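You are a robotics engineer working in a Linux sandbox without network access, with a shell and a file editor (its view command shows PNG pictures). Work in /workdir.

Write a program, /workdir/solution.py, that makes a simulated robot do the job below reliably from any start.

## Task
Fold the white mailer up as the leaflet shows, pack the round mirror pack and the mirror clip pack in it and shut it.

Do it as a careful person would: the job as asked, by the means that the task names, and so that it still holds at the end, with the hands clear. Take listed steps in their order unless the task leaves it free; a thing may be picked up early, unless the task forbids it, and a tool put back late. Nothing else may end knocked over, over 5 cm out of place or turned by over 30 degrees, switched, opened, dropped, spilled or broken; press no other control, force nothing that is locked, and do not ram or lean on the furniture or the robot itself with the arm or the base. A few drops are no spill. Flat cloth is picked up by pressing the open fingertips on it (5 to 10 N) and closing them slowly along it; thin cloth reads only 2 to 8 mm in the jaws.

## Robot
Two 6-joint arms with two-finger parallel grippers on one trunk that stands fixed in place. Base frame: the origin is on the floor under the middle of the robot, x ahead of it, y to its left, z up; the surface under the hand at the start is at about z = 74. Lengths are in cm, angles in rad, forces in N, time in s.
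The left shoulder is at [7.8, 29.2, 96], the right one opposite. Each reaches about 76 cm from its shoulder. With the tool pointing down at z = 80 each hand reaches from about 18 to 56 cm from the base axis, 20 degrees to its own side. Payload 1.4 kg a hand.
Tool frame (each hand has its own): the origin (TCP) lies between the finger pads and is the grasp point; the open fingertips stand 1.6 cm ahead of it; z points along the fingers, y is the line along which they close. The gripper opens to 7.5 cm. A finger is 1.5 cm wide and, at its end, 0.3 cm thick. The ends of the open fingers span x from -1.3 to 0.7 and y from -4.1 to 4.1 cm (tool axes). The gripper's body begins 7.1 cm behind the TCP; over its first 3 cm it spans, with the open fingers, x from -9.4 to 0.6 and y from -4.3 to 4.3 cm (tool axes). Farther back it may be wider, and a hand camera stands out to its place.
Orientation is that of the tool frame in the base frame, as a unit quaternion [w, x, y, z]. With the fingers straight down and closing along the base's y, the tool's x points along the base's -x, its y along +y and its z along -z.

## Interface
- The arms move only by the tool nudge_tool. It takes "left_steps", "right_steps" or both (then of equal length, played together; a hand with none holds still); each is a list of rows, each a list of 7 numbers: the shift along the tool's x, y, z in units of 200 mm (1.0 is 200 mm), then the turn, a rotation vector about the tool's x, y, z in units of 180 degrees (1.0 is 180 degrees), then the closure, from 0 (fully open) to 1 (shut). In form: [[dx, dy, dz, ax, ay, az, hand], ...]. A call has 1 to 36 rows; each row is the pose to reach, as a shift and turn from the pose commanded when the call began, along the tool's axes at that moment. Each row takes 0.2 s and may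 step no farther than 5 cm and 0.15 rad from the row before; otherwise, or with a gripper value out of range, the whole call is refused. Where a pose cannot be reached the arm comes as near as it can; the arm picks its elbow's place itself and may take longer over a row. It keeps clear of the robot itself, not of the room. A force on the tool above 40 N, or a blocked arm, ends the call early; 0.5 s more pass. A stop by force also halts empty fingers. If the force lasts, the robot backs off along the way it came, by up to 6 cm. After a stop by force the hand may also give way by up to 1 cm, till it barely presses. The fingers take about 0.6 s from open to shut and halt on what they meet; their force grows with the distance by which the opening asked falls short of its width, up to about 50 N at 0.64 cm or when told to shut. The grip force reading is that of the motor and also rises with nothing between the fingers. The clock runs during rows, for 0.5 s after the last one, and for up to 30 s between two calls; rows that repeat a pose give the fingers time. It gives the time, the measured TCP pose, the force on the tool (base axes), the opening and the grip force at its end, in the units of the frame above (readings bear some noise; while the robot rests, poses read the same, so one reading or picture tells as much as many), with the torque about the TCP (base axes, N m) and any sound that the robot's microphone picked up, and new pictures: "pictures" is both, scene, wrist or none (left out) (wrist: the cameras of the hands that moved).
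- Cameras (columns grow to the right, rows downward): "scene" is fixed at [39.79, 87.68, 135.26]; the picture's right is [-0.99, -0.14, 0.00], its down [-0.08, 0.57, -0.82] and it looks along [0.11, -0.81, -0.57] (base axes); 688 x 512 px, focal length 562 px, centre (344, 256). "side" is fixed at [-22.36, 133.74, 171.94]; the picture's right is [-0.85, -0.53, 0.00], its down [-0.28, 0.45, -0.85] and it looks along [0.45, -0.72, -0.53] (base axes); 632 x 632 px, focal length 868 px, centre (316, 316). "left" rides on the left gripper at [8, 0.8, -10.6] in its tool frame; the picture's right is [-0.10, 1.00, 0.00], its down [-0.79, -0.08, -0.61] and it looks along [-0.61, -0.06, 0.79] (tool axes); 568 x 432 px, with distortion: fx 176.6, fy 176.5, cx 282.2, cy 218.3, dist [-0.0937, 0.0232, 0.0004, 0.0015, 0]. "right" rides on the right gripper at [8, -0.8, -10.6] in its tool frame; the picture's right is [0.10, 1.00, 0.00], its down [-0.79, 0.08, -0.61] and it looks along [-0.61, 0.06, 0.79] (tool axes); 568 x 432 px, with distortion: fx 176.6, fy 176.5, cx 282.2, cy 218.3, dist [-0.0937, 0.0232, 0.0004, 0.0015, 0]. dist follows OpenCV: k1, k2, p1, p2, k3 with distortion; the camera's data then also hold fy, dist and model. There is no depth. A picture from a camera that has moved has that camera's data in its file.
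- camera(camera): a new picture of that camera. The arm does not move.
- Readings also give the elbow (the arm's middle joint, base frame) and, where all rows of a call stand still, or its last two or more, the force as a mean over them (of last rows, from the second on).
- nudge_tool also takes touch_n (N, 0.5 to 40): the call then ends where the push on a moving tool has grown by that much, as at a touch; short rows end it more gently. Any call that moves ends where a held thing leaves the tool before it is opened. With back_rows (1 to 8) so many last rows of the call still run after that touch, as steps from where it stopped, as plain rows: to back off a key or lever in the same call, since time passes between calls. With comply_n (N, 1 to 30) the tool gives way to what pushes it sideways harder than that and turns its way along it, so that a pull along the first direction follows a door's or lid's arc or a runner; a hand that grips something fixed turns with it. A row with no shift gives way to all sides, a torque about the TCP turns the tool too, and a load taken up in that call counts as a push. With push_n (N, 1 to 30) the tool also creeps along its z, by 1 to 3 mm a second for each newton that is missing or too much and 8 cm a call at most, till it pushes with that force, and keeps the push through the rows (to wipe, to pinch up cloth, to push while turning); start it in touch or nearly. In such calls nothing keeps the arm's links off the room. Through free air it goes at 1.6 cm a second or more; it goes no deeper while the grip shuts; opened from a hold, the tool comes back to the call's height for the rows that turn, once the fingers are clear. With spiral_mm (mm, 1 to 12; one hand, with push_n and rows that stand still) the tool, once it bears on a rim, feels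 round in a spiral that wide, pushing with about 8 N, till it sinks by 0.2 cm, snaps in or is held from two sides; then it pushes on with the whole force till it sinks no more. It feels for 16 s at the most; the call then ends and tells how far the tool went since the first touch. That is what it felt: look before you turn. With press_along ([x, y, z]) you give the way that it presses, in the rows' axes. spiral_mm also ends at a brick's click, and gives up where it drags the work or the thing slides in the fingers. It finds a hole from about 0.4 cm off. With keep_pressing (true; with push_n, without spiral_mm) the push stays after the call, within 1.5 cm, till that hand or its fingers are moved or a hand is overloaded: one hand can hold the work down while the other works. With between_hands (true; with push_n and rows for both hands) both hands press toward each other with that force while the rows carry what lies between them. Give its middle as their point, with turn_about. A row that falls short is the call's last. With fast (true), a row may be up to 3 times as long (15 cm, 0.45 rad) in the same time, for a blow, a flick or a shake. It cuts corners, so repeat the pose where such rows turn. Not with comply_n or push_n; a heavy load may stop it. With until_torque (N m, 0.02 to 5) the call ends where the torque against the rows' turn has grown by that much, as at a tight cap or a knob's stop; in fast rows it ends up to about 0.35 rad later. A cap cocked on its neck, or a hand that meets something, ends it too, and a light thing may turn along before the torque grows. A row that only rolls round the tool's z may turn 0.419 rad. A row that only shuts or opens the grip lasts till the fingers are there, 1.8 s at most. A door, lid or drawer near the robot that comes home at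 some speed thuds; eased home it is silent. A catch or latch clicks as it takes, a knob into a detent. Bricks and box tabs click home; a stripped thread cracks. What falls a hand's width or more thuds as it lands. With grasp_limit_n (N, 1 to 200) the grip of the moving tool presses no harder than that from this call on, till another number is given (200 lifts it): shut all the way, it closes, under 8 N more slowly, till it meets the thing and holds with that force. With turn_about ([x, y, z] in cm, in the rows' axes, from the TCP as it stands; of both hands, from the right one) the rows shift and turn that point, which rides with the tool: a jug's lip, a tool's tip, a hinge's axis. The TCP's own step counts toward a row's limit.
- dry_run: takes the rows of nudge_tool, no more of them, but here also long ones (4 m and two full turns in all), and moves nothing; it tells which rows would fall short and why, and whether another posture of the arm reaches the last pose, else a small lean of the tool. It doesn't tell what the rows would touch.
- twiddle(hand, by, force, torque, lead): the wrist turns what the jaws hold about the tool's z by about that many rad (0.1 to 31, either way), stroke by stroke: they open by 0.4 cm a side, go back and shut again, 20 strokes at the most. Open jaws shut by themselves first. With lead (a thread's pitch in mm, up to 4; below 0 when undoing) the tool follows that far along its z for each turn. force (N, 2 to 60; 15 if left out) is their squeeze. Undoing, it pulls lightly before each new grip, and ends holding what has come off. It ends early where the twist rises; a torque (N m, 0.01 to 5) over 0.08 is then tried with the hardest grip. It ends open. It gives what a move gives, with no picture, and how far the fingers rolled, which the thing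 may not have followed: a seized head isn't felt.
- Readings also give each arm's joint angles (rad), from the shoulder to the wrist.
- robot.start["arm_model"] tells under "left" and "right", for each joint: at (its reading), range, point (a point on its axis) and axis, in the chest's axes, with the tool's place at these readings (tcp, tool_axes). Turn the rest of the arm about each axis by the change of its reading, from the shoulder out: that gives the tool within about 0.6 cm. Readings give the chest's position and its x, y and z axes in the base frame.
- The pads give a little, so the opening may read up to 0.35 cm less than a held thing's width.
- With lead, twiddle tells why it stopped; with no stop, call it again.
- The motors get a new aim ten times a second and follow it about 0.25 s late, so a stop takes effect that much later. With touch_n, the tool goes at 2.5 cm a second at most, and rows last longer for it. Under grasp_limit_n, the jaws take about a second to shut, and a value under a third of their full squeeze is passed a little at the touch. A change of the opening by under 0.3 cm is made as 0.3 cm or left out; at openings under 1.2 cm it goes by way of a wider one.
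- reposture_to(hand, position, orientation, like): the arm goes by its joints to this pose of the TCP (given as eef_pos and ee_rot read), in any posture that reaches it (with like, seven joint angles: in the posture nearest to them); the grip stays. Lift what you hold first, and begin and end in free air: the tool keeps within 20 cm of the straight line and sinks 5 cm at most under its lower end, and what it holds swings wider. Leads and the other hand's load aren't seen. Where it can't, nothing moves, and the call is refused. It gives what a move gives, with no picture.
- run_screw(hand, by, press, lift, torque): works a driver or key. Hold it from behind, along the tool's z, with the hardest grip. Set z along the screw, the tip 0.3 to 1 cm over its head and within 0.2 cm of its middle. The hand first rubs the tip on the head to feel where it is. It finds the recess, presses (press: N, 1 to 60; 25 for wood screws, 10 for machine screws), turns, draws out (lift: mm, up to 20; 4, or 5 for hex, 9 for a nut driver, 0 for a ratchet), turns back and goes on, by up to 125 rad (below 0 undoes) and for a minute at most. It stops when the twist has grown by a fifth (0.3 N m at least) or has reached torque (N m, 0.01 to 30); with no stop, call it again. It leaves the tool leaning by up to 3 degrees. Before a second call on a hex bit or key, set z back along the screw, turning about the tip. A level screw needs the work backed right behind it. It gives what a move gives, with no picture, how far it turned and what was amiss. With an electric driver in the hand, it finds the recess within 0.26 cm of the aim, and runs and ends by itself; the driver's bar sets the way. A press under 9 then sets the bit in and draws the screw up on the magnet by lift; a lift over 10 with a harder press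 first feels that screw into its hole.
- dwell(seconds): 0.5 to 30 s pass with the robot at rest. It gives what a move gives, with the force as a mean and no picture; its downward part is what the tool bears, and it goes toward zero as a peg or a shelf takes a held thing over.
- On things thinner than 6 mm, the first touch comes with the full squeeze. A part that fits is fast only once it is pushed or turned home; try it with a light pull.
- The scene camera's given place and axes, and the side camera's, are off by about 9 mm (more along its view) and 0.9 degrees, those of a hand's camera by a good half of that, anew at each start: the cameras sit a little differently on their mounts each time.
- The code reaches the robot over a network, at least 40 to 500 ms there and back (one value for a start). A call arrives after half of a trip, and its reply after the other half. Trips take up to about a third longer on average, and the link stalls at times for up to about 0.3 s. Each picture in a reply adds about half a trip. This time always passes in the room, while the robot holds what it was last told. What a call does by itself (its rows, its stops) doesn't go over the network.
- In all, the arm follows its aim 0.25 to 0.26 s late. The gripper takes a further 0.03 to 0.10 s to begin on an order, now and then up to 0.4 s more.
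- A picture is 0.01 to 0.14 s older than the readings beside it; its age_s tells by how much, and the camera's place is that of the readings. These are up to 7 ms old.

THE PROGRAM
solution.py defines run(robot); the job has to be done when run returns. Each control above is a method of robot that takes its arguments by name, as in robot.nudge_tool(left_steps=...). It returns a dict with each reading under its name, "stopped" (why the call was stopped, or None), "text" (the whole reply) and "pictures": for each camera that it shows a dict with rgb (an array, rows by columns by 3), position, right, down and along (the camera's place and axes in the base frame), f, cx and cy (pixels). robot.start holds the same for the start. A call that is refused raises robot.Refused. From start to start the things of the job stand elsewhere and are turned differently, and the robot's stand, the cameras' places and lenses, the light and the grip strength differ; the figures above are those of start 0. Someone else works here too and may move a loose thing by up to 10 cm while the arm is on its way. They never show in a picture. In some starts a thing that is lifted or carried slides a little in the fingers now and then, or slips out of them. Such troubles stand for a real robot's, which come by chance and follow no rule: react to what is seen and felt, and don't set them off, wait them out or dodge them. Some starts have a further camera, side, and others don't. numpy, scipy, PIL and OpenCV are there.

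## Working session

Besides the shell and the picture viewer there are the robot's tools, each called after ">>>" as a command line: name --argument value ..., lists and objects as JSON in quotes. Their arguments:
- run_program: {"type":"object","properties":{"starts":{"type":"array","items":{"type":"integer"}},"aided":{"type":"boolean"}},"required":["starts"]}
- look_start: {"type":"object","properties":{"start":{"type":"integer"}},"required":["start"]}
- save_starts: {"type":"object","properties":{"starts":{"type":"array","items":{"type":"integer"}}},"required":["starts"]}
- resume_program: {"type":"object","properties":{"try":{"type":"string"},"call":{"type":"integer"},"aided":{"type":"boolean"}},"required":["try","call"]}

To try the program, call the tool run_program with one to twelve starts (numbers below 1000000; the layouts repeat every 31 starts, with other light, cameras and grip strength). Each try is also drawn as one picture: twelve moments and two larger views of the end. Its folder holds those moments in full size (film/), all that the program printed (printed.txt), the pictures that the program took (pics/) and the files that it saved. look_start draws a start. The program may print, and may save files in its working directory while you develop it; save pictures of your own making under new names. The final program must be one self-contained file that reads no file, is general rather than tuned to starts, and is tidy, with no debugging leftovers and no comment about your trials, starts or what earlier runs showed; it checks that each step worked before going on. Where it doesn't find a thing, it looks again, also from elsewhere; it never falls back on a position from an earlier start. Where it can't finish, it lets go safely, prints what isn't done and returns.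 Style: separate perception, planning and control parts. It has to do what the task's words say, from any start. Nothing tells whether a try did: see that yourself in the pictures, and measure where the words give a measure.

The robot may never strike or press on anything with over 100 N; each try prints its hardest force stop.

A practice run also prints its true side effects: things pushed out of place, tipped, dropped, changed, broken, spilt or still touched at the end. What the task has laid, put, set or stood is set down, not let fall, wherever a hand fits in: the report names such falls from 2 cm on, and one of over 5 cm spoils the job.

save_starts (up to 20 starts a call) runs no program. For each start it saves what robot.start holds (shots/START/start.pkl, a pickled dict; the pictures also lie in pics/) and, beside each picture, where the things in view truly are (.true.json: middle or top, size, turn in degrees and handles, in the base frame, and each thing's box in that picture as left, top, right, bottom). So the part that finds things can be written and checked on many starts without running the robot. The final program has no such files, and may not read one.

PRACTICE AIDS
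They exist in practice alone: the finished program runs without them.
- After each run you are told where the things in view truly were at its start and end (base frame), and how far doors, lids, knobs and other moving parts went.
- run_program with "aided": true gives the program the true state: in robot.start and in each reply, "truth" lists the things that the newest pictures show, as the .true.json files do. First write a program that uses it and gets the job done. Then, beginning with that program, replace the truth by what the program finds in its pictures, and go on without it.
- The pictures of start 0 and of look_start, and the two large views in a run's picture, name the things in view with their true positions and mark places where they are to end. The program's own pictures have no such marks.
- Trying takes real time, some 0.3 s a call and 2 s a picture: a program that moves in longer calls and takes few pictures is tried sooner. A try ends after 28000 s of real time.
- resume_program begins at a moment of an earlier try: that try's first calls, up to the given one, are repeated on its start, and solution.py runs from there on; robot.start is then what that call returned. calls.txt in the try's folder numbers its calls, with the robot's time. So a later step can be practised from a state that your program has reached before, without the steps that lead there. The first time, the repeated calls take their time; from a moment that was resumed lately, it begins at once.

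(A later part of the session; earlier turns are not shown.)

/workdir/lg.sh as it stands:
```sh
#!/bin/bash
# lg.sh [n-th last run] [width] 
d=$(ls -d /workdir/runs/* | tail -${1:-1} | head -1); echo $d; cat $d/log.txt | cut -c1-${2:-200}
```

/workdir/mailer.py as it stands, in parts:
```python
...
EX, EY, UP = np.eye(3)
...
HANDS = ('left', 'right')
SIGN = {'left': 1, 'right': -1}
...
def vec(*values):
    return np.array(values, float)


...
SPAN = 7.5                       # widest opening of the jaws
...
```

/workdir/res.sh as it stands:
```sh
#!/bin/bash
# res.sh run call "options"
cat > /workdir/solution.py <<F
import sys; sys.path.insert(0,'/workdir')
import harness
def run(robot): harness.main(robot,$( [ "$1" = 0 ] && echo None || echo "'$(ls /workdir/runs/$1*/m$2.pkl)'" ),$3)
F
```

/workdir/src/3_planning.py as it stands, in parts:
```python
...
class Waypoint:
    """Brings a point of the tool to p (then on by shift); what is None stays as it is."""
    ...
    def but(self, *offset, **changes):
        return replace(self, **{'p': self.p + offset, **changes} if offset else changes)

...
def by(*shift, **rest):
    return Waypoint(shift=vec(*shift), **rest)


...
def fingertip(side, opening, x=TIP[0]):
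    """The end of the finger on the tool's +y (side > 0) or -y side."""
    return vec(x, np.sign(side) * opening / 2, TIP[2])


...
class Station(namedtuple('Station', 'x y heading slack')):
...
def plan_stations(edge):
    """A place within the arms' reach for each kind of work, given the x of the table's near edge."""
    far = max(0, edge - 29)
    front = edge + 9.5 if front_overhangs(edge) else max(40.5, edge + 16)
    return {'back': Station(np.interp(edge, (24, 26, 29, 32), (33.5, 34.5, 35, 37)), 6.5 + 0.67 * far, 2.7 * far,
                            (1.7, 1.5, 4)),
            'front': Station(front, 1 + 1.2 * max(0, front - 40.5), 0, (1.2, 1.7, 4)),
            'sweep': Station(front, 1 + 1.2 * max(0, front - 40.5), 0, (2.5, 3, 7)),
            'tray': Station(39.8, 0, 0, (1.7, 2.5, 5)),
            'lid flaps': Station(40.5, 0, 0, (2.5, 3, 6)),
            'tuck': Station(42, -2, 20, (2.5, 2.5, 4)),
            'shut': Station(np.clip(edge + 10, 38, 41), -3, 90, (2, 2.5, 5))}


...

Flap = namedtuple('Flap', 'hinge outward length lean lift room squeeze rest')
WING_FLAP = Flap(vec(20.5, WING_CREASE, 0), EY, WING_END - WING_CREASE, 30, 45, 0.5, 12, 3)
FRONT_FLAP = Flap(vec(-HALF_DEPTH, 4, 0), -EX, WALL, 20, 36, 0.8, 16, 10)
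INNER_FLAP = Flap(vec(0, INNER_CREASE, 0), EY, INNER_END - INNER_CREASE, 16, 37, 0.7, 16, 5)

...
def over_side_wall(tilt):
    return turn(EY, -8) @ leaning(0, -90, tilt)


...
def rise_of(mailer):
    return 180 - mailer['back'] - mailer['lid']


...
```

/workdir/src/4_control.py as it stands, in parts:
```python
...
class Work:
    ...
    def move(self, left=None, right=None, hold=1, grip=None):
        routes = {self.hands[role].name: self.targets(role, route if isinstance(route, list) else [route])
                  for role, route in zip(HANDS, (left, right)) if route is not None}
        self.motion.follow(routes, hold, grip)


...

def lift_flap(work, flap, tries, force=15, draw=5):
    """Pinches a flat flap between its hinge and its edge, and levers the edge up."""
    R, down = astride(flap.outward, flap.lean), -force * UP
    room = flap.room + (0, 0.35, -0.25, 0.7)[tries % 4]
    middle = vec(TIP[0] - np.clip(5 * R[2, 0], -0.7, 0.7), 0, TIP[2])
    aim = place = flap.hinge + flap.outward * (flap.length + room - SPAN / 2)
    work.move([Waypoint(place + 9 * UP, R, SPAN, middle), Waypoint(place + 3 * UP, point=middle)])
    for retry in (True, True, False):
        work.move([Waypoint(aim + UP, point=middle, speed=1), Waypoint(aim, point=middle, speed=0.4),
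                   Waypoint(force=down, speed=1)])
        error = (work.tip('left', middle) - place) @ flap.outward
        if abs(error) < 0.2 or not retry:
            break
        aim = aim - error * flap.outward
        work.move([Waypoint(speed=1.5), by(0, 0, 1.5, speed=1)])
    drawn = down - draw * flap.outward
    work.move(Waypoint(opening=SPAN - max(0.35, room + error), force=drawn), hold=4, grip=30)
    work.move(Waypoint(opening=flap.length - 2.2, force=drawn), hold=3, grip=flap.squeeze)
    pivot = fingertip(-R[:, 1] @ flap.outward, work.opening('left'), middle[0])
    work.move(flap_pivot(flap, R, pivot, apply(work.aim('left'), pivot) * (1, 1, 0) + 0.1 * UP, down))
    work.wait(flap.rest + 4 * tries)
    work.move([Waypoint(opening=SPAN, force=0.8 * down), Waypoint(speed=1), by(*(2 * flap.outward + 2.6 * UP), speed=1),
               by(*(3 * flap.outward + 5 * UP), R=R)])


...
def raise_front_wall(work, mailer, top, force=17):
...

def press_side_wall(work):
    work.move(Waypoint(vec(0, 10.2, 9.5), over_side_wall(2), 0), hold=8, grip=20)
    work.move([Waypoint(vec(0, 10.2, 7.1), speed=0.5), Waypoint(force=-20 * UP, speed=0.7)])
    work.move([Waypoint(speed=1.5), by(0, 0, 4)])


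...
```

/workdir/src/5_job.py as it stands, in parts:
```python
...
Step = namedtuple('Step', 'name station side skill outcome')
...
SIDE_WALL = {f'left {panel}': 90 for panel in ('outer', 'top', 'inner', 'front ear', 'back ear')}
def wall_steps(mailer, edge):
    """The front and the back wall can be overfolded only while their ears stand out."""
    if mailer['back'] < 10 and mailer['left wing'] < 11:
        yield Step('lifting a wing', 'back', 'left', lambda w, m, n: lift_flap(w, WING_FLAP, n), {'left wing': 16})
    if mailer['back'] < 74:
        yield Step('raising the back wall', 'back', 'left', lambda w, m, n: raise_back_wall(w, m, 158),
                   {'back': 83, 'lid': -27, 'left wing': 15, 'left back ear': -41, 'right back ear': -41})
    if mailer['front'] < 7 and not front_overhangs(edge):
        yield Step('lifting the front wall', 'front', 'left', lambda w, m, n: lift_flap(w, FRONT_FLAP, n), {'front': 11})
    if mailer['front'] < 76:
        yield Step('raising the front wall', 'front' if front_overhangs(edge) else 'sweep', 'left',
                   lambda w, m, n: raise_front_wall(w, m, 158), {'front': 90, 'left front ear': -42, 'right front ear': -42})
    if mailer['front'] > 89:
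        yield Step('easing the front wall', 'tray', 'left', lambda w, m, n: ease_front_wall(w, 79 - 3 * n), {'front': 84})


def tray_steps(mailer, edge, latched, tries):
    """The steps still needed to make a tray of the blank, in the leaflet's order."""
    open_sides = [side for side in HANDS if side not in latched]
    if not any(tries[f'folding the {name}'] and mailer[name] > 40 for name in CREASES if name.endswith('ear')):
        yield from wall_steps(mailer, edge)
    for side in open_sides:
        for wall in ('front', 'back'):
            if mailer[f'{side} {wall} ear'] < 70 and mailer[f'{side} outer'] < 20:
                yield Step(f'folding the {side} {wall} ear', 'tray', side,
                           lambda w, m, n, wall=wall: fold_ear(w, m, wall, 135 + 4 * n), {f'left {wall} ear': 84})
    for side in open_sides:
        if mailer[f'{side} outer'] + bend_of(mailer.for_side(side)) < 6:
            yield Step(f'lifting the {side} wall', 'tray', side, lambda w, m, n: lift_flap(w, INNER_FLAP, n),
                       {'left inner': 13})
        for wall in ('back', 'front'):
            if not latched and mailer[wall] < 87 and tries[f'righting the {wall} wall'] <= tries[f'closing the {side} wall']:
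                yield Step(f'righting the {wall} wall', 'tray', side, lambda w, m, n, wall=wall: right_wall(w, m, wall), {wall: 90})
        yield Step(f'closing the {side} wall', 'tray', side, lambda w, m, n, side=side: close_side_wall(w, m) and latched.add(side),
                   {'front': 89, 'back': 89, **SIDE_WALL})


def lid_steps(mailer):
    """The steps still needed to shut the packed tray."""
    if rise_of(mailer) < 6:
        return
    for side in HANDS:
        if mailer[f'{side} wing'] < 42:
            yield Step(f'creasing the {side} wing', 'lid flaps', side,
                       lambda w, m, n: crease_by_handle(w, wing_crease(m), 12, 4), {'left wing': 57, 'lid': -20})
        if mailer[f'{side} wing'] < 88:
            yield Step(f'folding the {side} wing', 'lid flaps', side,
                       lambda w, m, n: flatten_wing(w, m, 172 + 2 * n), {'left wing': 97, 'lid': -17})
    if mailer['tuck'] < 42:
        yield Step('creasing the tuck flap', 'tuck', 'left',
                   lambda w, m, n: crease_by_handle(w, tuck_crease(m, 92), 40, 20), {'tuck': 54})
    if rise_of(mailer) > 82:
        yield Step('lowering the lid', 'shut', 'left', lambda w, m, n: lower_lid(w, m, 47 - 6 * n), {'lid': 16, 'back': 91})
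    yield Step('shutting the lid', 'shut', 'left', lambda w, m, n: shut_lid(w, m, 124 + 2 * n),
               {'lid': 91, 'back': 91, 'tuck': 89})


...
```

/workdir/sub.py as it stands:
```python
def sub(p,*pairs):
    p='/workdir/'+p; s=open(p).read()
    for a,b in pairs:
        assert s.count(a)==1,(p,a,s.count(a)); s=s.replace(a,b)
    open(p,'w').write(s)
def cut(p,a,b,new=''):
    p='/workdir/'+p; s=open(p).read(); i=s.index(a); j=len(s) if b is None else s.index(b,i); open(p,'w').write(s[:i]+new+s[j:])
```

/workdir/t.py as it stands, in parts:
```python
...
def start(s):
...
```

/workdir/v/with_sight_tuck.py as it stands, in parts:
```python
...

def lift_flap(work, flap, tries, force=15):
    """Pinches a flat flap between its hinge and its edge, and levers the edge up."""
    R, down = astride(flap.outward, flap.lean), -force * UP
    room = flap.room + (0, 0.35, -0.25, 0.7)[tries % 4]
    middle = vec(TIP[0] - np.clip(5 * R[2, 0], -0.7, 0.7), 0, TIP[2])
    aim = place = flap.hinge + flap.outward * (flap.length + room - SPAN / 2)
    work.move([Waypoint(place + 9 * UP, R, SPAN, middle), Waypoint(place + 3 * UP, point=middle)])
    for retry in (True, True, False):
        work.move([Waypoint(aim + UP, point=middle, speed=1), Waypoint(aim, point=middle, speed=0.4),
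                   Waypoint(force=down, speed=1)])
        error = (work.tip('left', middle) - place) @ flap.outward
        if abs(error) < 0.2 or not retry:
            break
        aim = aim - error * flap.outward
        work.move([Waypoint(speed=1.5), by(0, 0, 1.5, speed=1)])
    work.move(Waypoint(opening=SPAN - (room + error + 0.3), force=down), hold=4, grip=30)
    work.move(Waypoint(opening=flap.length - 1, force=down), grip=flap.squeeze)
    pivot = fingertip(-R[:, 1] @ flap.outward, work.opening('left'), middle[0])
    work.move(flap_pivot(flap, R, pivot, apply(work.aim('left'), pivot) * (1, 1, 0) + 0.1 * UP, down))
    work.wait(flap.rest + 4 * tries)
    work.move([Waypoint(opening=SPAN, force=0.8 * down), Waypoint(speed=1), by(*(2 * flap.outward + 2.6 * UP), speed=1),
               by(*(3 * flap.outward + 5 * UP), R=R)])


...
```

>>> resume_program --try "082_start20" --call 132 --aided true

```text
start 20: the program ran to its end; ended at 714 s after 171 calls; force stops 0; side effects: none; picture: runs/088_start20/film.png
truly, at the start (base frame, cm): white mailer middle [39.7, 22.3, 74.1], turned -55.0 degrees; round mirror pack middle [35.0, 51.2, 75.0], turned -180.0 degrees; white mailer inside top [40.0, 22.6, 74.3], turned -55.0 degrees; mirror clip pack middle [43.4, -19.6, 75.0], turned -35.0 degrees; white mailer left outer wall middle [31.4, 33.9, 74.1], turned to 0.0 degrees (shut 90.0, open 0.0); white mailer left wall top middle [29.3, 36.9, 74.1], turned to 0.0 degrees (shut 90.0, open 0.0); white mailer left inner wall middle [27.2, 39.9, 74.1], turned to 0.0 degrees (shut 90.0, open 0.0); white mailer left front ear middle [23.8, 27.6, 74.1], turned to -0.0 degrees (shut 90.0, open 0.0); white mailer left back ear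 middle [39.9, 39.0, 74.1], turned to 0.0 degrees (shut 90.0, open 0.0); white mailer front wall middle [31.5, 16.5, 74.1], turned to 0.0 degrees (shut 90.0, open 0.0); white mailer back wall middle [47.8, 28.1, 74.1], turned to -0.0 degrees (shut 90.0, open 0.0); white mailer left lid wing middle [48.9, 43.9, 74.1], turned to 0.0 degrees (shut 90.0, open 0.0); white mailer lid middle [55.8, 33.8, 74.1], turned to 0.0 degrees (shut 90.0, open 0.0); white mailer right outer wall middle [47.9, 10.7, 74.1], turned to 0.0 degrees (shut 90.0, open 0.0); white mailer right front ear middle [39.4, 5.6, 74.1], turned to -0.0 degrees (shut 90.0, open 0.0); white mailer right back ear middle [55.5, 17.0, 74.1], turned to 0.0 degrees (shut 90.0, open 0.0)
truly, at the end (base frame, cm): white mailer middle [36.9, 1.8, 74.2], turned -88.0 degrees; round mirror pack middle [35.0, 51.2, 75.0], turned -180.0 degrees; white mailer inside top [37.3, 1.8, 74.3], turned -88.0 degrees; mirror clip pack middle [35.5, -44.0, 75.0], turned 20.0 degrees; white mailer front wall middle [26.9, 1.3, 74.2], turned to 0.0 degrees (shut 90.0, open 0.0); white mailer left front ear middle [26.4, 14.8, 74.2], turned to 0.2 degrees (shut 90.0, open 0.0); white mailer right inner wall middle [37.8, -19.7, 74.2], turned to -0.1 degrees (shut 90.0, open 0.0); white mailer right wall top middle [37.7, -16.1, 74.2], turned to 0.2 degrees (shut 90.0, open 0.0); white mailer right front ear middle [27.6, -12.1, 74.2], turned to 0.0 degrees (shut 90.0, open 0.0); white mailer right outer wall middle [37.5, -12.4, 74.2], turned to 0.0 degrees (shut 90.0, open 0.0); white mailer right lid wing middle [49.0, -9.9, 86.1], turned to 0.1 degrees (shut 90.0, open 0.0); white mailer left outer wall middle [36.3, 16.0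, 74.2], turned to 0.1 degrees (shut 90.0, open 0.0); white mailer left wall top middle [36.1, 19.6, 74.2], turned to 0.2 degrees (shut 90.0, open 0.0); white mailer right back ear middle [46.3, -10.7, 77.1], turned to -37.5 degrees (shut 90.0, open 0.0); white mailer back wall middle [44.0, 2.1, 77.5], turned to 82.2 degrees (shut 90.0, open 0.0); white mailer left inner wall middle [36.0, 23.3, 74.2], turned to -0.1 degrees (shut 90.0, open 0.0)
truly, parts that move: white mailer left outer wall turns from 90 (shut) to 0 (open) degrees: 0 at the start, 0 to 0.2 on the way, 0.1 at the end; white mailer left wall top turns from 90 (shut) to 0 (open) degrees: 0 at the start, 0 to 0.3 on the way, 0.2 at the end; white mailer left inner wall turns from 90 (shut) to 0 (open) degrees: 0 at the start, -0.1 to 0 on the way, -0.1 at the end; white mailer left front ear turns from 90 (shut) to 0 (open) degrees: -0 at the start, -0 to 0.2 on the way, 0.2 at the end; white mailer left back ear turns from 90 (shut) to 0 (open) degrees: 0 at the start, -38.9 to 0 on the way, -37.7 at the end; white mailer front wall turns from 90 (shut) to 0 (open) degrees: 0 at the start, 0 to 12.1 on the way, 0 at the end; white mailer back wall turns from 90 (shut) to 0 (open) degrees: -0 at the start, -0 to 82.4 on the way, 82.2 at the end; white mailer left lid wing turns from 90 (shut) to 0 (open) degrees: 0 at the start, 0 to 13.8 on the way, 13.8 at the end
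```

```bash
cd /workdir && ./lg.sh 1 200
```

```text
/workdir/runs/088_start20
[137 335]    (39.4 2.2 2.6)  
[146 362] (0.55, 15, 10, 0, 12) 7 o7.48 out-13.65 F18 o7.24 out-13.45 F17 o7.02 out-13.42 F19 o6.97 out-13.12 F16 f=12 (39.5 2.2 2.6) 
[156 384] (0.85, 15, 10, 0, 12) 5 o7.45 out-14.08 F17 o6.75 out-13.57 F17 o6.53 out-13.56 F18 o6.51 out-13.28 F16 f=11 (39.4 2.2 2.7) 
[168 412] (1.15, 15, 10, 0, 12) 7 o7.48 out-14.59 F18 o6.26 out-13.64 F19 o6.08 out-13.59 F17 o6.05 out-13.26 F18 f=12 (39.3 2.2 2.8) 
[178 435] (1.5, 15, 10, 0, 12) 5 o7.45 out-14.90 F16 o5.86 out-13.74 F16 o5.51 out-13.71 F16 o4.62 out-12.73 F15 f=0 (39.0 2.3 3.2) 
[188 457] (0.55, 15, 13, 2, 12) 5 o7.48 out-14.00 F20 o6.94 out-13.37 F16 o6.83 out-13.30 F16 o6.78 out-13.22 F14 f=12 (39.0 2.3 3.1) 
[198 479] (0.85, 15, 13, 2, 12) 5 o7.48 out-14.35 F19 o6.51 out-13.41 F17 o6.40 out-13.35 F17 o6.40 out-13.32 F16 f=11 (38.8 2.3 3.1) 
[208 501] (1.15, 15, 13, 2, 12) 5 o7.48 out-14.49 F18 o6.37 out-13.35 F17 o6.26 out-13.30 F17 o6.26 out-13.29 F16 f=10 (38.8 2.3 3.3) 
[218 524] (1.5, 15, 13, 2, 12) 5 o7.45 out-14.84 F18 o6.02 out-13.52 F18 o5.89 out-13.45 F19 o5.89 out-13.40 F19 f=10 (38.6 2.3 3.3) 
[228 546] (0.55, 15, 13, 0, 12) 5 o7.48 out-13.90 F18 o6.97 out-13.48 F18 o6.86 out-13.47 F18 o6.83 out-13.23 F16 f=12 (38.7 2.3 3.1) 
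[240 574] (0.85, 15, 13, 0, 12) 7 o7.48 out-14.09 F18 o6.75 out-13.49 F18 o6.62 out-13.49 F17 o6.51 out-13.19 F17 f=12 (38.6 2.3 3.1) 
[250 596] (1.15, 15, 13, 0, 12) 5 o7.48 out-14.49 F18 o6.29 out-13.66 F17 o6.16 out-13.65 F17 o6.16 out-13.38 F17 f=11 (38.5 2.3 3.2) 
[260 619] (1.5, 15, 13, 0, 12) 5 o7.48 out-14.80 F18 o5.97 out-13.78 F17 o5.83 out-13.75 F18 o5.83 out-13.49 F17 f=10 (38.2 2.3 3.5) 
[270 641] (0.55, 15, 10, 2, 12) 5 o7.48 out-14.04 F19 o6.94 out-13.37 F17 o6.78 out-13.25 F17 o6.75 out-13.19 F16 f=12 (38.2 2.3 3.2) 
[280 663] (0.85, 15, 10, 2, 12) 5 o7.45 out-14.30 F17 o6.56 out-13.32 F17 o6.32 out-13.27 F17 o6.32 out-13.20 F16 f=11 (38.2 2.3 3.3) 
[290 685] (1.15, 15, 10, 2, 12) 5 o7.48 out-14.62 F18 o6.24 out-13.45 F16 o6.05 out-13.39 F18 o6.05 out-13.31 F16 f=11 (38.1 2.3 3.5) 
[300 707] (1.5, 15, 10, 2, 12) 5 o7.48 out-14.83 F18 o6.13 out-13.66 F13 o5.86 out-13.50 F13 o5.37 out-13.06 F14 f=0 (37.7 2.4 3.5) 
```

```bash
cd /workdir && python - <<'E'
from sub import *
cut('src/4_control.py',"    drawn = down - draw","    pivot = fingertip(",'''    # The outer finger sticks on the table unless the hand draws it a little toward the edge.
    drawn = down - 1.5 * flap.outward
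    work.move(Waypoint(opening=SPAN - max(0.35, room + error), force=drawn), hold=4, grip=30)
    work.move(Waypoint(opening=flap.length - 2.2, force=drawn), hold=3, grip=13)
''')
sub('src/4_control.py',(", force=15, draw=5):",", force=15):"),("(0, 0.35, -0.25, 0.7)[tries % 4]","(0, 0.3, -0.25)[tries % 3]"),
('''def press_side_wall(work):
    work.move(Waypoint(vec(0, 10.2, 9.5), over_side_wall(2), 0), hold=8, grip=20)
    work.move([Waypoint(vec(0, 10.2, 7.1), speed=0.5), Waypoint(force=-20 * UP, speed=0.7)])
    work.move([Waypoint(speed=1.5), by(0, 0, 4)])
''','''def press_side_walls(work, roles):
    """Shut fingers press on the top of the side wall next to them."""
    tops = [Waypoint(vec(0, 10.2 * SIGN[role], 7.1), over_side_wall(2 * SIGN[role]), 0) for role in roles]
    work.move(*(top.but(0, 0, 2.4) for top in tops), hold=8, grip=20)
    work.move(*([top.but(speed=0.5), Waypoint(force=-20 * UP, speed=0.7)] for top in tops))
    work.move(*([Waypoint(speed=1.5), by(0, 0, 4)] for _ in tops))
'''),("    press_side_wall(work)\n","    press_side_walls(work, ['left'])\n"))
sub('src/3_planning.py',("'hinge outward length lean lift room squeeze rest'","'hinge outward length lean lift room rest'"),
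("30, 45, 0.5, 12, 3)","30, 45, 0.6, 3)"),("20, 36, 0.8, 16, 10)","20, 36, 0.85, 10)"),("16, 37, 0.7, 16, 5)","16, 37, 0.7, 5)"),
('''            'shut': Station(np.clip(edge + 10, 38, 41), -3, 90, (2, 2.5, 5))}''','''            'shut': Station(np.clip(edge + 10, 38, 41), -3, 90, (2, 2.5, 5)),
            'half shut': Station(np.clip(edge + 10, 38, 41), -3, 90, (6, 8, 20))}'''))
sub('src/5_job.py',("raise_front_wall(w, m, 158)","raise_front_wall(w, m, 155 + 3 * n)"),
("""                   {'front': 89, 'back': 89, **SIDE_WALL})
""","""                   {'front': 89, 'back': 89, **SIDE_WALL})
    if not tries['pressing the side walls home']:
        yield Step('pressing the side walls home', 'tray', 'left', lambda w, m, n: press_side_walls(w, HANDS), {})
"""),
("    yield Step('shutting the lid', 'shut', 'left',","    yield Step('shutting the lid', 'shut' if rise_of(mailer) > 60 else 'half shut', 'left',"))
E
./build.sh; sed -i 's/; M.sight_tuck=.*$//' t8.py; OMP_NUM_THREADS=1 timeout 560 python t8.py "[0,7]" 2>&1 | tr '|' '\n' | grep -i "press\|trouble\|shut\|error"; ./res.sh 0 0 ""
```

```text
The mailer is folded, packed and shut.
 pressing side walls home: lf:louter=0.2 lf:ltop=0.0 lf:linner=0.1 rf:router=0.2 rf:rtop=0.0 rf:rinner=0.1 
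 shutting lid: rbody:tuck=0.0
 pressing side walls home: lf:louter=0.2 lf:ltop=0.0 lf:linner=0.1 rf:router=0.2 rf:rtop=0.0 rf:rinner=0.1 
 shutting lid: rbody:tuck=0.0
```

>>> run_program --starts '[0,10,27,13]' --aided true

```text
start 0: the program ran to its end; ended at 1511 s after 549 calls; force stops 1, the hardest at 40 N; side effects: none; picture: runs/089_start0/film.png
truly, at the start (base frame, cm): white mailer middle [41.4, 7.1, 74.1], turned -116.0 degrees; round mirror pack middle [49.8, 44.1, 75.0], turned -132.0 degrees; white mailer inside top [41.8, 7.0, 74.3], turned -116.0 degrees; mirror clip pack middle [52.3, -24.6, 75.0], turned 171.0 degrees; white mailer right wall top middle [33.5, -8.9, 74.1], turned to 0.0 degrees (shut 90.0, open 0.0); white mailer right inner wall middle [31.9, -12.2, 74.1], turned to 0.0 degrees (shut 90.0, open 0.0); white mailer right outer wall middle [35.1, -5.6, 74.1], turned to 0.0 degrees (shut 90.0, open 0.0); white mailer right front ear middle [26.6, -0.6, 74.1], turned to -0.0 degrees (shut 90.0, open 0.0); white mailer right back ear middle [44.3, -9.3, 74.1], turned to 0.0 degrees (shut 90.0, open 0.0); white mailer front wall middle [32.5, 11.6, 74.1], turned to 0.0 degrees (shut 90.0, open 0.0); white mailer left front ear middle [38.5, 23.6, 74.1], turned to -0.0 degrees (shut 90.0, open 0.0); white mailer back wall middle [50.4, 2.7, 74.1], turned to -0.0 degrees (shut 90.0, open 0.0); white mailer right lid wing middle [53.9, -12.7, 74.1], turned to 0.0 degrees (shut 90.0, open 0.0); white mailer left outer wall middle [47.7, 19.9, 74.1], turned to 0.0 degrees (shut 90.0, open 0.0); white mailer left wall top middle [49.3, 23.2, 74.1], turned to 0.0 degrees (shut 90.0, open 0.0); white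 mailer lid middle [59.2, -1.7, 74.1], turned to 0.0 degrees (shut 90.0, open 0.0)
truly, at the end (base frame, cm): white mailer front wall middle [39.0, -9.6, 77.5], turned to 89.2 degrees (shut 90.0, open 0.0); white mailer back wall middle [39.2, 3.7, 77.5], turned to 91.1 degrees (shut 90.0, open 0.0); white mailer tuck flap middle [39.0, -9.3, 77.4], turned to 88.7 degrees (shut 90.0, open 0.0); white mailer left back ear middle [28.6, 0.8, 77.3], turned to 89.6 degrees (shut 90.0, open 0.0); white mailer left front ear middle [28.5, -6.4, 77.4], turned to 89.6 degrees (shut 90.0, open 0.0); white mailer left wall top middle [28.6, -2.7, 80.9], turned to 90.0 degrees (shut 90.0, open 0.0); white mailer lid middle [39.1, -2.8, 80.6], turned to 90.9 degrees (shut 90.0, open 0.0); white mailer left lid wing middle [29.9, -2.8, 78.1], turned to 100.6 degrees (shut 90.0, open 0.0); white mailer left outer wall middle [28.2, -2.7, 77.5], turned to 89.6 degrees (shut 90.0, open 0.0); white mailer right wall top middle [49.6, -3.0, 80.8], turned to 91.7 degrees (shut 90.0, open 0.0); white mailer right inner wall middle [49.2, -3.0, 77.5], turned to 87.7 degrees (shut 90.0, open 0.0); white mailer right outer wall middle [49.9, -3.0, 77.5], turned to 89.6 degrees (shut 90.0, open 0.0)
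truly, parts that move: white mailer right wall top turns from 90 (shut) to 0 (open) degrees: 0 at the start, -1.4 to 99.5 on the way, 91.7 at the end; white mailer right inner wall turns from 90 (shut) to 0 (open) degrees: 0 at the start, -0.1 to 109.5 on the way, 87.7 at the end; white mailer right outer wall turns from 90 (shut) to 0 (open) degrees: 0 at the start, -0.1 to 90.4 on the way, 89.6 at the end; white mailer right front ear turns from 90 (shut) to 0 (open) degrees: -0 at the start, -27 to 136.7 on the way, 89.6 at the end; white mailer right back ear turns from 90 (shut) to 0 (open) degrees: 0 at the start, -73.6 to 138.4 on the way, 89.6 at the end; white mailer front wall turns from 90 (shut) to 0 (open) degrees: 0 at the start, 0 to 146.2 on the way, 89.2 at the end; white mailer left front ear turns from 90 (shut) to 0 (open) degrees: -0 at the start, -27 to 136.1 on the way, 89.6 at the end; white mailer back wall turns from 90 (shut) to 0 (open) degrees: -0 at the start, -0.1 to 159.7 on the way, 91.1 at the end
Trouble with raising the back wall: a pose is out of the left arm's reach
The left hand could not back out: a pose is out of the left arm's reach
Trouble with closing the right wall: stopped in row 8 (left hand): the force on the tool passed its limit at 40 N (the readings are from after the stop)
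Trouble with packing the mirror clip pack: the mirror clip pack is not in the jaws, which are 0.0 cm apart
The mailer is folded, packed and shut.

start 10: the program ran to its end; ended at 1463 s after 494 calls; force stops 0; side effects: none; picture: runs/089_start10/film.png
truly, at the start (base frame, cm): white mailer middle [29.5, 0.5, 74.1], turned -61.0 degrees; round mirror pack middle [32.5, 42.8, 75.0], turned 121.0 degrees; white mailer inside top [29.9, 0.7, 74.3], turned -61.0 degrees; mirror clip pack middle [29.1, -28.2, 75.0], turned 127.0 degrees; white mailer left back ear middle [31.6, 17.1, 74.1], turned to 0.0 degrees (shut 90.0, open 0.0); white mailer front wall middle [20.8, -4.4, 74.1], turned to 0.0 degrees (shut 90.0, open 0.0); white mailer right front ear middle [27.4, -16.1, 74.1], turned to -0.0 degrees (shut 90.0, open 0.0); white mailer left outer wall middle [22.6, 12.9, 74.1], turned to 0.0 degrees (shut 90.0, open 0.0); white mailer left wall top middle [20.8, 16.1, 74.1], turned to 0.0 degrees (shut 90.0, open 0.0); white mailer right outer wall middle [36.4, -11.9, 74.1], turned to 0.0 degrees (shut 90.0, open 0.0); white mailer left inner wall middle [19.1, 19.3, 74.1], turned to 0.0 degrees (shut 90.0, open 0.0); white mailer left lid wing middle [41.0, 20.8, 74.1], turned to 0.0 degrees (shut 90.0, open 0.0); white mailer right wall top middle [38.2, -15.2, 74.1], turned to 0.0 degrees (shut 90.0, open 0.0); white mailer back wall middle [38.3, 5.3, 74.1], turned to -0.0 degrees (shut 90.0, open 0.0); white mailer right inner wall middle [40.0, -18.3, 74.1], turned to 0.0 degrees (shut 90.0, open 0.0); white mailer left front ear middle [14.3, 7.5, 74.1], turned to -0.0 degrees (shut 90.0, open 0.0)
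truly, at the end (base frame, cm): white mailer middle [40.1, -3.5, 74.1], turned 0.0 degrees; white mailer front wall middle [40.1, -10.2, 77.5], turned to 89.3 degrees (shut 90.0, open 0.0); white mailer back wall middle [40.1, 3.1, 77.5], turned to 91.1 degrees (shut 90.0, open 0.0); white mailer left front ear middle [29.6, -7.2, 77.4], turned to 89.6 degrees (shut 90.0, open 0.0); white mailer left back ear middle [29.6, 0.1, 77.3], turned to 89.6 degrees (shut 90.0, open 0.0); white mailer left wall top middle [29.6, -3.5, 80.9], turned to 88.9 degrees (shut 90.0, open 0.0); white mailer lid middle [40.1, -3.5, 80.6], turned to 91.0 degrees (shut 90.0, open 0.0); white mailer left lid wing middle [31.0, -3.5, 78.2], turned to 102.9 degrees (shut 90.0, open 0.0); white mailer left outer wall middle [29.3, -3.5, 77.5], turned to 89.6 degrees (shut 90.0, open 0.0); white mailer right wall top middle [50.6, -3.5, 80.8], turned to 90.6 degrees (shut 90.0, open 0.0); white mailer right inner wall middle [50.2, -3.5, 77.5], turned to 88.8 degrees (shut 90.0, open 0.0); white mailer right outer wall middle [51.0, -3.5, 77.5], turned to 89.6 degrees (shut 90.0, open 0.0)
truly, parts that move: white mailer left back ear turns from 90 (shut) to 0 (open) degrees: 0 at the start, -74 to 141.3 on the way, 89.6 at the end; white mailer front wall turns from 90 (shut) to 0 (open) degrees: 0 at the start, 0 to 157.5 on the way, 89.3 at the end; white mailer right front ear turns from 90 (shut) to 0 (open) degrees: -0 at the start, -66.5 to 135.3 on the way, 89.6 at the end; white mailer left outer wall turns from 90 (shut) to 0 (open) degrees: 0 at the start, -0.1 to 90.3 on the way, 89.6 at the end; white mailer left wall top turns from 90 (shut) to 0 (open) degrees: 0 at the start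, -0.8 to 98.8 on the way, 88.9 at the end; white mailer right outer wall turns from 90 (shut) to 0 (open) degrees: 0 at the start, -0.1 to 90.3 on the way, 89.6 at the end; white mailer left inner wall turns from 90 (shut) to 0 (open) degrees: 0 at the start, -0.1 to 110.2 on the way, 90.3 at the end; white mailer left lid wing turns from 90 (shut) to 0 (open) degrees: 0 at the start, 0 to 172 on the way, 102.9 at the end
The mailer is folded, packed and shut.

start 27: the program ran to its end; ended at 1461 s after 585 calls; force stops 1, the hardest at 40 N; side effects: none; picture: runs/089_start27/film.png
truly, at the start (base frame, cm): white mailer middle [32.8, -4.0, 74.1], turned -124.0 degrees; round mirror pack middle [42.7, 32.3, 75.0], turned 158.0 degrees; white mailer inside top [33.1, -4.2, 74.3], turned -124.0 degrees; mirror clip pack middle [36.9, -39.9, 75.0], turned -147.0 degrees; white mailer left front ear middle [32.3, 12.7, 74.1], turned to -0.0 degrees (shut 90.0, open 0.0); white mailer left outer wall middle [40.8, 7.7, 74.1], turned to 0.0 degrees (shut 90.0, open 0.0); white mailer left wall top middle [42.9, 10.8, 74.1], turned to 0.0 degrees (shut 90.0, open 0.0); white mailer front wall middle [24.6, 1.6, 74.1], turned to 0.0 degrees (shut 90.0, open 0.0); white mailer left inner wall middle [45.0, 13.8, 74.1], turned to 0.0 degrees (shut 90.0, open 0.0); white mailer right outer wall middle [24.8, -15.7, 74.1], turned to 0.0 degrees (shut 90.0, open 0.0); white mailer right wall top middle [22.7, -18.8, 74.1], turned to 0.0 degrees (shut 90.0, open 0.0); white mailer right back ear middle [33.4, -20.7, 74.1], turned to 0.0 degrees (shut 90.0, open 0.0); white mailer right inner wall middle [20.7, -21.8, 74.1], turned to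 0.0 degrees (shut 90.0, open 0.0); white mailer left back ear middle [48.6, 1.6, 74.1], turned to 0.0 degrees (shut 90.0, open 0.0); white mailer back wall middle [41.1, -9.6, 74.1], turned to -0.0 degrees (shut 90.0, open 0.0); white mailer right front ear middle [17.1, -9.6, 74.1], turned to -0.0 degrees (shut 90.0, open 0.0)
truly, at the end (base frame, cm): white mailer middle [40.1, -3.8, 74.1], turned -4.0 degrees; white mailer front wall middle [39.7, -10.4, 77.5], turned to 89.3 degrees (shut 90.0, open 0.0); white mailer tuck flap middle [39.7, -10.1, 77.4], turned to 88.7 degrees (shut 90.0, open 0.0); white mailer back wall middle [40.5, 2.8, 77.5], turned to 91.1 degrees (shut 90.0, open 0.0); white mailer left front ear middle [29.4, -6.7, 77.4], turned to 89.6 degrees (shut 90.0, open 0.0); white mailer left back ear middle [29.9, 0.5, 77.3], turned to 89.6 degrees (shut 90.0, open 0.0); white mailer left wall top middle [29.6, -3.1, 80.9], turned to 86.5 degrees (shut 90.0, open 0.0); white mailer lid middle [40.1, -3.7, 80.6], turned to 90.9 degrees (shut 90.0, open 0.0); white mailer left lid wing middle [31.0, -3.2, 78.2], turned to 102.2 degrees (shut 90.0, open 0.0); white mailer left inner wall middle [30.0, -3.1, 77.6], turned to 92.9 degrees (shut 90.0, open 0.0); white mailer left outer wall middle [29.3, -3.0, 77.5], turned to 89.6 degrees (shut 90.0, open 0.0); white mailer right wall top middle [50.6, -4.5, 80.8], turned to 91.8 degrees (shut 90.0, open 0.0); white mailer right inner wall middle [50.2, -4.5, 77.5], turned to 87.6 degrees (shut 90.0, open 0.0); white mailer right outer wall middle [50.9, -4.5, 77.5], turned to 89.6 degrees (shut 90.0, open 0.0); checked cloth middle [59.3, 47.5, 76.1], its own corners [[70.7, 49.9, 74.1], [63.0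, 39.9, 74.1], [55.0, 46.3, 77.1], [57.7, 60.7, 74.1]], 27% lying open
truly, parts that move: white mailer left front ear turns from 90 (shut) to 0 (open) degrees: -0 at the start, -72.1 to 133.6 on the way, 89.6 at the end; white mailer left outer wall turns from 90 (shut) to 0 (open) degrees: 0 at the start, -0.1 to 90.3 on the way, 89.6 at the end; white mailer left wall top turns from 90 (shut) to 0 (open) degrees: 0 at the start, -1.2 to 93.9 on the way, 86.5 at the end; white mailer front wall turns from 90 (shut) to 0 (open) degrees: 0 at the start, 0 to 159.3 on the way, 89.3 at the end; white mailer left inner wall turns from 90 (shut) to 0 (open) degrees: 0 at the start, -0.1 to 109.8 on the way, 92.9 at the end; white mailer right outer wall turns from 90 (shut) to 0 (open) degrees: 0 at the start, -0.1 to 90.4 on the way, 89.6 at the end; white mailer right wall top turns from 90 (shut) to 0 (open) degrees: 0 at the start, -1.2 to 99.6 on the way, 91.8 at the end; white mailer right back ear turns from 90 (shut) to 0 (open) degrees: 0 at the start, -71.1 to 138.3 on the way, 89.6 at the end
Trouble with raising the back wall: a pose is out of the left arm's reach
The left hand could not back out: a pose is out of the left arm's reach
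Trouble with raising the front wall: stopped in row 26 (left hand): the force on the tool passed its limit at 40 N (the readings are from after the stop)
The mailer is folded, packed and shut.

start 13: the program ran to its end; ended at 1424 s after 493 calls; force stops 0; side effects: none; picture: runs/089_start13/film.png
truly, at the start (base frame, cm): white mailer middle [41.3, 3.9, 74.1], turned -77.0 degrees; round mirror pack middle [49.8, 40.0, 75.0], turned 142.0 degrees; white mailer inside top [41.7, 4.0, 74.3], turned -77.0 degrees; mirror clip pack middle [52.8, -28.4, 75.0], turned 158.0 degrees; white mailer left front ear middle [28.7, 14.9, 74.1], turned to -0.0 degrees (shut 90.0, open 0.0); white mailer left outer wall middle [38.2, 17.7, 74.1], turned to 0.0 degrees (shut 90.0, open 0.0); white mailer left wall top middle [37.4, 21.3, 74.1], turned to 0.0 degrees (shut 90.0, open 0.0); white mailer left inner wall middle [36.6, 24.9, 74.1], turned to 0.0 degrees (shut 90.0, open 0.0); white mailer front wall middle [31.6, 1.7, 74.1], turned to 0.0 degrees (shut 90.0, open 0.0); white mailer left back ear middle [48.0, 19.2, 74.1], turned to 0.0 degrees (shut 90.0, open 0.0); white mailer back wall middle [51.1, 6.1, 74.1], turned to -0.0 degrees (shut 90.0, open 0.0); white mailer right front ear middle [34.6, -11.5, 74.1], turned to -0.0 degrees (shut 90.0, open 0.0); white mailer left lid wing middle [58.1, 20.2, 74.1], turned to 0.0 degrees (shut 90.0, open 0.0); white mailer right outer wall middle [44.4, -10.0, 74.1], turned to 0.0 degrees (shut 90.0, open 0.0); white mailer lid middle [60.6, 8.2, 74.1], turned to 0.0 degrees (shut 90.0, open 0.0); white mailer right inner wall middle [46.0, -17.1, 74.1], turned to 0.0 degrees (shut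 90.0, open 0.0)
truly, at the end (base frame, cm): white mailer middle [37.4, -3.4, 74.1], turned -1.0 degrees; white mailer front wall middle [37.2, -10.1, 77.5], turned to 89.3 degrees (shut 90.0, open 0.0); white mailer tuck flap middle [37.2, -9.8, 77.4], turned to 88.7 degrees (shut 90.0, open 0.0); white mailer back wall middle [37.5, 3.2, 77.5], turned to 91.1 degrees (shut 90.0, open 0.0); white mailer left front ear middle [26.8, -6.9, 77.4], turned to 89.6 degrees (shut 90.0, open 0.0); white mailer left back ear middle [27.0, 0.4, 77.3], turned to 89.6 degrees (shut 90.0, open 0.0); white mailer left wall top middle [26.9, -3.2, 80.8], turned to 92.1 degrees (shut 90.0, open 0.0); white mailer lid middle [37.4, -3.4, 80.6], turned to 91.0 degrees (shut 90.0, open 0.0); white mailer left lid wing middle [28.1, -3.2, 78.1], turned to 100.2 degrees (shut 90.0, open 0.0); white mailer left inner wall middle [27.2, -3.2, 77.5], turned to 87.3 degrees (shut 90.0, open 0.0); white mailer left outer wall middle [26.5, -3.2, 77.5], turned to 89.6 degrees (shut 90.0, open 0.0); white mailer right wall top middle [47.9, -3.6, 80.8], turned to 90.5 degrees (shut 90.0, open 0.0); white mailer right lid wing middle [46.6, -3.6, 78.1], turned to 100.0 degrees (shut 90.0, open 0.0); white mailer right inner wall middle [47.5, -3.6, 77.5], turned to 88.9 degrees (shut 90.0, open 0.0); white mailer right outer wall middle [48.2, -3.6, 77.5], turned to 89.6 degrees (shut 90.0, open 0.0)
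truly, parts that move: white mailer left front ear turns from 90 (shut) to 0 (open) degrees: -0 at the start, -69.8 to 141.4 on the way, 89.6 at the end; white mailer left outer wall turns from 90 (shut) to 0 (open) degrees: 0 at the start, -0.1 to 90.4 on the way, 89.6 at the end; white mailer left wall top turns from 90 (shut) to 0 (open) degrees: 0 at the start, -1.1 to 99.1 on the way, 92.1 at the end; white mailer left inner wall turns from 90 (shut) to 0 (open) degrees: 0 at the start, -0.1 to 109.8 on the way, 87.3 at the end; white mailer front wall turns from 90 (shut) to 0 (open) degrees: 0 at the start, 0 to 158.5 on the way, 89.3 at the end; white mailer left back ear turns from 90 (shut) to 0 (open) degrees: 0 at the start, -70.8 to 139.5 on the way, 89.6 at the end; white mailer back wall turns from 90 (shut) to 0 (open) degrees: -0 at the start, -0.2 to 158.9 on the way, 91.1 at the end; white mailer right front ear turns from 90 (shut) to 0 (open) degrees: -0 at the start, -69.8 to 136.7 on the way, 89.6 at the end
The mailer is folded, packed and shut.
```

```bash
cd /workdir; cat > sm.py <<'E'
import sys,re,glob
# compact log: step -> result
for run in sys.argv[1:]:
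  for d in sorted(glob.glob(f'/workdir/runs/{run}*')):
    out=[]
    for l in open(d+'/log.txt'):
        m=re.match(r'\[(\d+) (\d+)\] (.*)',l.rstrip())
        if not m: out.append(l.rstrip()[:150]); continue
        t=m[3].strip()
        if t.startswith('pack ') and 'NOT' not in t or t.startswith('! stopped'): continue
        t=t.replace('the ','').replace('mirror ','').replace('; commanded pose is now measured one','').replace('! heard: click, click','CLICK').replace('stopped in ','').replace('lfe=90 lbe=90 lo=90 lt=90 li=90','L').replace('rfe=90 rbe=90 ro=90 rt=90 ri=90','R').replace('moving mailer for','mv').replace('(readings are from after stop)','')
        t=re.sub(r'\((-?\d+\.\d) (-?\d+\.\d) (-?\d+\.\d)\)',lambda k:'(%.0f %.0f %.0f)'%tuple(map(float,k.groups())) if not t[:k.start()].endswith('off') else k[0],t)
        out.append(f'\n{m[1]} '+t[3:] if t.startswith('==') else t[:160])
    print('#####',d[14:],' '.join(out).replace(' \n',' ; '))
E
python sm.py 089
```

```text
##### 089_start0 calibration 17 median 0.13 p75 0.17 max 0.29 last 0.17 SURVEY (41 7 -27)  z 74.02 edge 26.5 true (41 7 -26)  51s ; 43 moving round pack aside ; 60 moving clip pack aside (41 7 -27) ; 79 mv back (37 7 -14) ; 93 mv back 1 (34 8 -12) ; 110 mv back 2 (35 6 -3) ; 119 lifting a wing (35 6 -3) lw=20 ; 131 raising back wall PRINT Trouble with raising back wall: a pose is out of left arm's reach PRINT The left hand could not back out: a pose is out of left arm's reach (30 7 17) b=92 l=-28 lbe=-42 rbe=-42 ; 148 mv front (41 4 6) b=86 ; 166 mv front 1 (42 4 -0) ; 180 lifting front wall (42 4 -0) f=10 ; 192 raising front wall (44 4 -8) f=87 lfe=-12 rfe=-13 ; 205 mv tray (40 0 -0) ; 215 folding left front ear (40 -0 -0) f=77 lfe=81 ; 225 folding left back ear (40 -0 -0) lbe=83 ; 236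 folding right front ear (40 0 -0) rfe=82 ; 246 folding right back ear (40 0 -0) b=78 rbe=81 ; 257 lifting left wall (40 0 -0) li=11 ; 269 righting back wall (40 0 -0) b=92 ; 279 righting front wall (40 0 -0) f=88 ; 289 closing left wall CLICK (40 0 -1) lfe=90 lbe=90 lw=16 lo=90 lt=90 li=90 ; 307 lifting right wall (40 0 -0) ri=10 ; 319 closing right wall STOP row 8 (left hand): force on tool passed its limit at 40 N  PRINT Trouble with closing right wall: row 8 (left hand): force on tool passed its limit at 40 N  (40 -0 -0) rbe=87 ro=91 rt=90 ri=90 | TRUE rfe=90 ; 337 closing right wall 1 CLICK (40 -0 -0) rfe=90 rbe=90 ; 355 pressing side walls home (41 -0 -0) ; 367 packing round pack (40 -0 -0) ; 388 packing clip pack PRINT Trouble with packing clip pack: clip pack is not in jaws, which are 0.0 cm apart (40 -0 -0) ; 407 packing clip pack 1 (40 -0 -0) (40 -0 -0) ; 429 creasing left wing (41 -0 -2) l=-21 lw=60 ; 444 folding left wing (41 -1 -6) lw=102 ; 454 creasing right wing (42 -1 -6) rw=59 ; 469 folding right wing (42 -0 -1) rw=101 ; 480 mv tuck (42 -2 19) ; 490 creasing tuck flap (42 -2 19) l=-17 tk=58 ; 506 mv shut (38 -3 89) tk=60 rw=104 | TRUE tk=56 ; 516 lowering lid (38 -3 88) l=20 tk=55 rw=107 | TRUE rw=100 ; 528 shutting lid (39 -3 89) l=87 tk=88 | TRUE rw=99 PRINT The mailer is folded, packed and shut. END
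##### 089_start10 calibration 17 median 0.14 p75 0.25 max 0.45 last 0.06 SURVEY (28 1 29)  z 74.03 edge 14.5 true (30 0 29)  53s ; 46 moving clip pack aside (28 0 29) ; 65 mv back (32 5 9) ; 82 mv back 1 (33 6 2) ; 91 lifting a wing (33 6 2) lw=21 ; 103 raising back wall (33 6 4) b=87 l=-29 lbe=-41 lw=15 rbe=-40 ; 117 mv front (40 2 1) ; 129 lifting front wall (40 2 1) f=15 ; 141 raising front wall (40 2 -3) f=94 lfe=-38 rfe=-38 ; 153 easing front wall (40 2 -3) f=87 ; 161 folding left front ear (40 2 -4) f=82 lfe=84 ; 171 folding left back ear (40 2 -3) lbe=86 ; 182 folding right front ear (40 2 -3) rfe=81 ; 192 folding right back ear (40 2 -3) b=76 rbe=84 ; 203 lifting left wall (40 2 -4) li=13 ; 215 righting back wall (40 2 -1) b=91 ; 225 righting front wall (40 2 -1) f=92 ; 235 closing left wall CLICK (40 2 -1) f=88 L ; 253 lifting right wall (40 2 -1) ri=8 ; 265 closing right wall STOP row 27 (right hand): held thing left tool CLICK (41 2 -1) R ; 286 pressing side walls home (41 2 -1) ; 298 packing round pack (40 2 -1) ; 319 packing clip pack (41 2 -1) (41 2 -1) ; 341 creasing left wing (41 2 -2) l=-22 lw=60 ; 356 folding left wing (42 1 -6) lw=83 | TRUE off(0.3 -0.1 -0.5) ; 368 mv lid flaps (41 0 -0)  | TRUE off(0.3 0.1 0.1) ; 378 folding left wing 1 (41 -0 -4) lw=105 | TRUE off(0.3 -0.1 0.0) ; 388 creasing right wing (42 0 -3) rw=58 | TRUE off(0.4 0.0 -0.4) ; 403 folding right wing (42 1 2) rw=84 ; 413 folding right wing 1 (43 1 7) rw=102 | TRUE off(0.3 0.1 0.2) ; 424 mv tuck (42 -2 20)  | TRUE off(0.3 0.1 0.2) ; 434 creasing tuck flap (42 -2 20) l=-19 tk=59 ; 451 mv shut (38 -2 90) rw=107 | TRUE rw=102 ; 461 lowering lid (38 -3 89) l=12 tk=58 | TRUE rw=101 ; 473 shutting lid (38 -4 90) l=88 tk=88 | TRUE rw=101 PRINT The mailer is folded, packed and shut. END
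##### 089_start13 calibration 17 median 0.14 p75 0.15 max 0.41 last 0.14 SURVEY (42 4 12)  z 74.02 edge 27.5 true (41 4 13)  54s ; 43 moving round pack aside ; 60 moving clip pack aside (42 4 12) ; 79 mv back (37 6 5) ; 92 mv back 1 (35 6 2) ; 101 lifting a wing (35 6 1) lw=18 ; 113 raising back wall (35 6 4) b=86 l=-29 lbe=-40 lw=10 rbe=-39 ; 128 mv front (42 5 2) ; 140 mv front 1 (43 5 0) ; 148 lifting front wall (43 5 1) f=15 ; 160 raising front wall (44 5 -3) f=95 lfe=-40 rfe=-40 ; 173 mv tray (40 0 0) f=89 ; 183 easing front wall (40 0 0) f=84 ; 191 folding left front ear (40 0 0) lfe=85 ; 201 folding left back ear (40 -0 0) lbe=84 ; 212 folding right front ear (40 0 0) rfe=82 ; 222 folding right back ear (40 0 0) b=80 rbe=83 ; 233 lifting left wall (40 0 -0) li=11 ; 245 righting back wall (40 0 0) b=91 ; 255 righting front wall (40 -0 0) f=92 ; 265 closing left wall STOP row 27 (left hand): held thing left tool CLICK (40 0 0) f=89 L ; 286 lifting right wall (40 0 0) ri=11 ; 298 closing right wall CLICK (40 -0 0) R ; 316 pressing side walls home (40 -0 0) ; 328 packing round pack (40 -0 0) ; 349 packing clip pack (40 -0 0) (40 -0 0) ; 371 creasing left wing (40 -0 -1) l=-20 lw=59 ; 386 folding left wing (41 -1 -6) lw=102 ; 397 creasing right wing (41 -1 -5) rw=57 ; 412 folding right wing (42 -0 -0) rw=102 ; 423 mv tuck (42 -2 20) ; 433 creasing tuck flap (42 -2 19) l=-18 tk=56 ; 450 mv shut (38 -2 90) rw=105 | TRUE rw=100 ; 460 lowering lid (38 -3 88) l=13 | TRUE rw=100 ; 472 shutting lid (38 -4 88) l=88 tk=88 | TRUE rw=100 PRINT The mailer is folded, packed and shut. END
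##### 089_start27 calibration 17 median 0.13 p75 0.18 max 0.29 last 0.12 SURVEY (32 -4 -34)  z 74.01 edge 15.5 true (33 -4 -34)  48s ; 43 moving round pack aside ; 60 moving clip pack aside (32 -4 -33) ; 79 mv back (34 6 -7) ; 93 mv back 1 (34 6 -3) ; 123 lifting a wing (34 6 -4) lw=18 ; 137 raising back wall PRINT Trouble with raising back wall: a pose is out of left arm's reach PRINT The left hand could not back out: a pose is out of left arm's reach (28 7 19) b=91 l=-29 lbe=-40 rbe=-39 ; 154 mv front (39 2 4) b=86 ; 177 mv front 1 (40 1 0) ; 190 lifting front wall (41 1 0) f=10 lbe=-38 ; 204 raising front wall STOP row 26 (left hand): force on tool passed its limit at 40 N  PRINT Trouble with raising front wall: row 26 (left hand): force on tool passed its limit at 40 N  (41 1 0) ; 219 raising front wall 1 (45 1 -20) f=18 ; 231 mv sweep (42 1 -8) ; 245 mv sweep 1 (41 1 -4) ; 256 raising front wall 2 (42 1 -8) f=95 lfe=-41 rfe=-41 ; 269 mv tray (40 0 -0) f=90 rbe=-35 ; 279 easing front wall (40 0 -1) f=85 ; 287 folding left front ear (40 -0 -1) lfe=80 ; 297 folding left back ear (40 -0 -1) lbe=84 ; 308 folding right front ear (40 0 -1) rfe=83 ; 318 folding right back ear (40 0 -1) b=80 rbe=82 ; 329 lifting left wall (40 0 -1) li=12 ; 341 righting back wall (40 0 1) b=91 ; 351 righting front wall (40 0 0) f=92 ; 361 closing left wall CLICK (40 0 0) f=88 lfe=90 lbe=90 lw=14 lo=90 lt=90 li=90 ; 379 lifting right wall (40 0 0) ri=10 ; 391 closing right wall CLICK (40 0 0) R ; 409 pressing side walls home (40 0 0) ; 421 packing round pack (40 0 0) ; 442 packing clip pack (40 0 0) (40 0 0) ; 464 creasing left wing (40 0 -1) l=-22 lw=59 ; 479 folding left wing (41 -0 -4) lw=104 ; 490 creasing right wing (41 -0 -4) rw=57 | TRUE off(0.2 0.3 0.1) ; 505 folding right wing (42 1 2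) rw=101 | TRUE off(0.2 0.4 0.2) ; 516 mv tuck (42 -2 18)  | TRUE tk=0 off(0.3 0.3 0.2) ; 526 creasing tuck flap (42 -2 18) l=-19 tk=59 ; 542 mv shut (39 -2 89) ; 552 lowering lid (39 -3 87) l=13 | TRUE rw=100 ; 564 shutting lid (39 -3 87) l=88 tk=87 | TRUE rw=99 PRINT The mailer is folded, packed and shut. END
```

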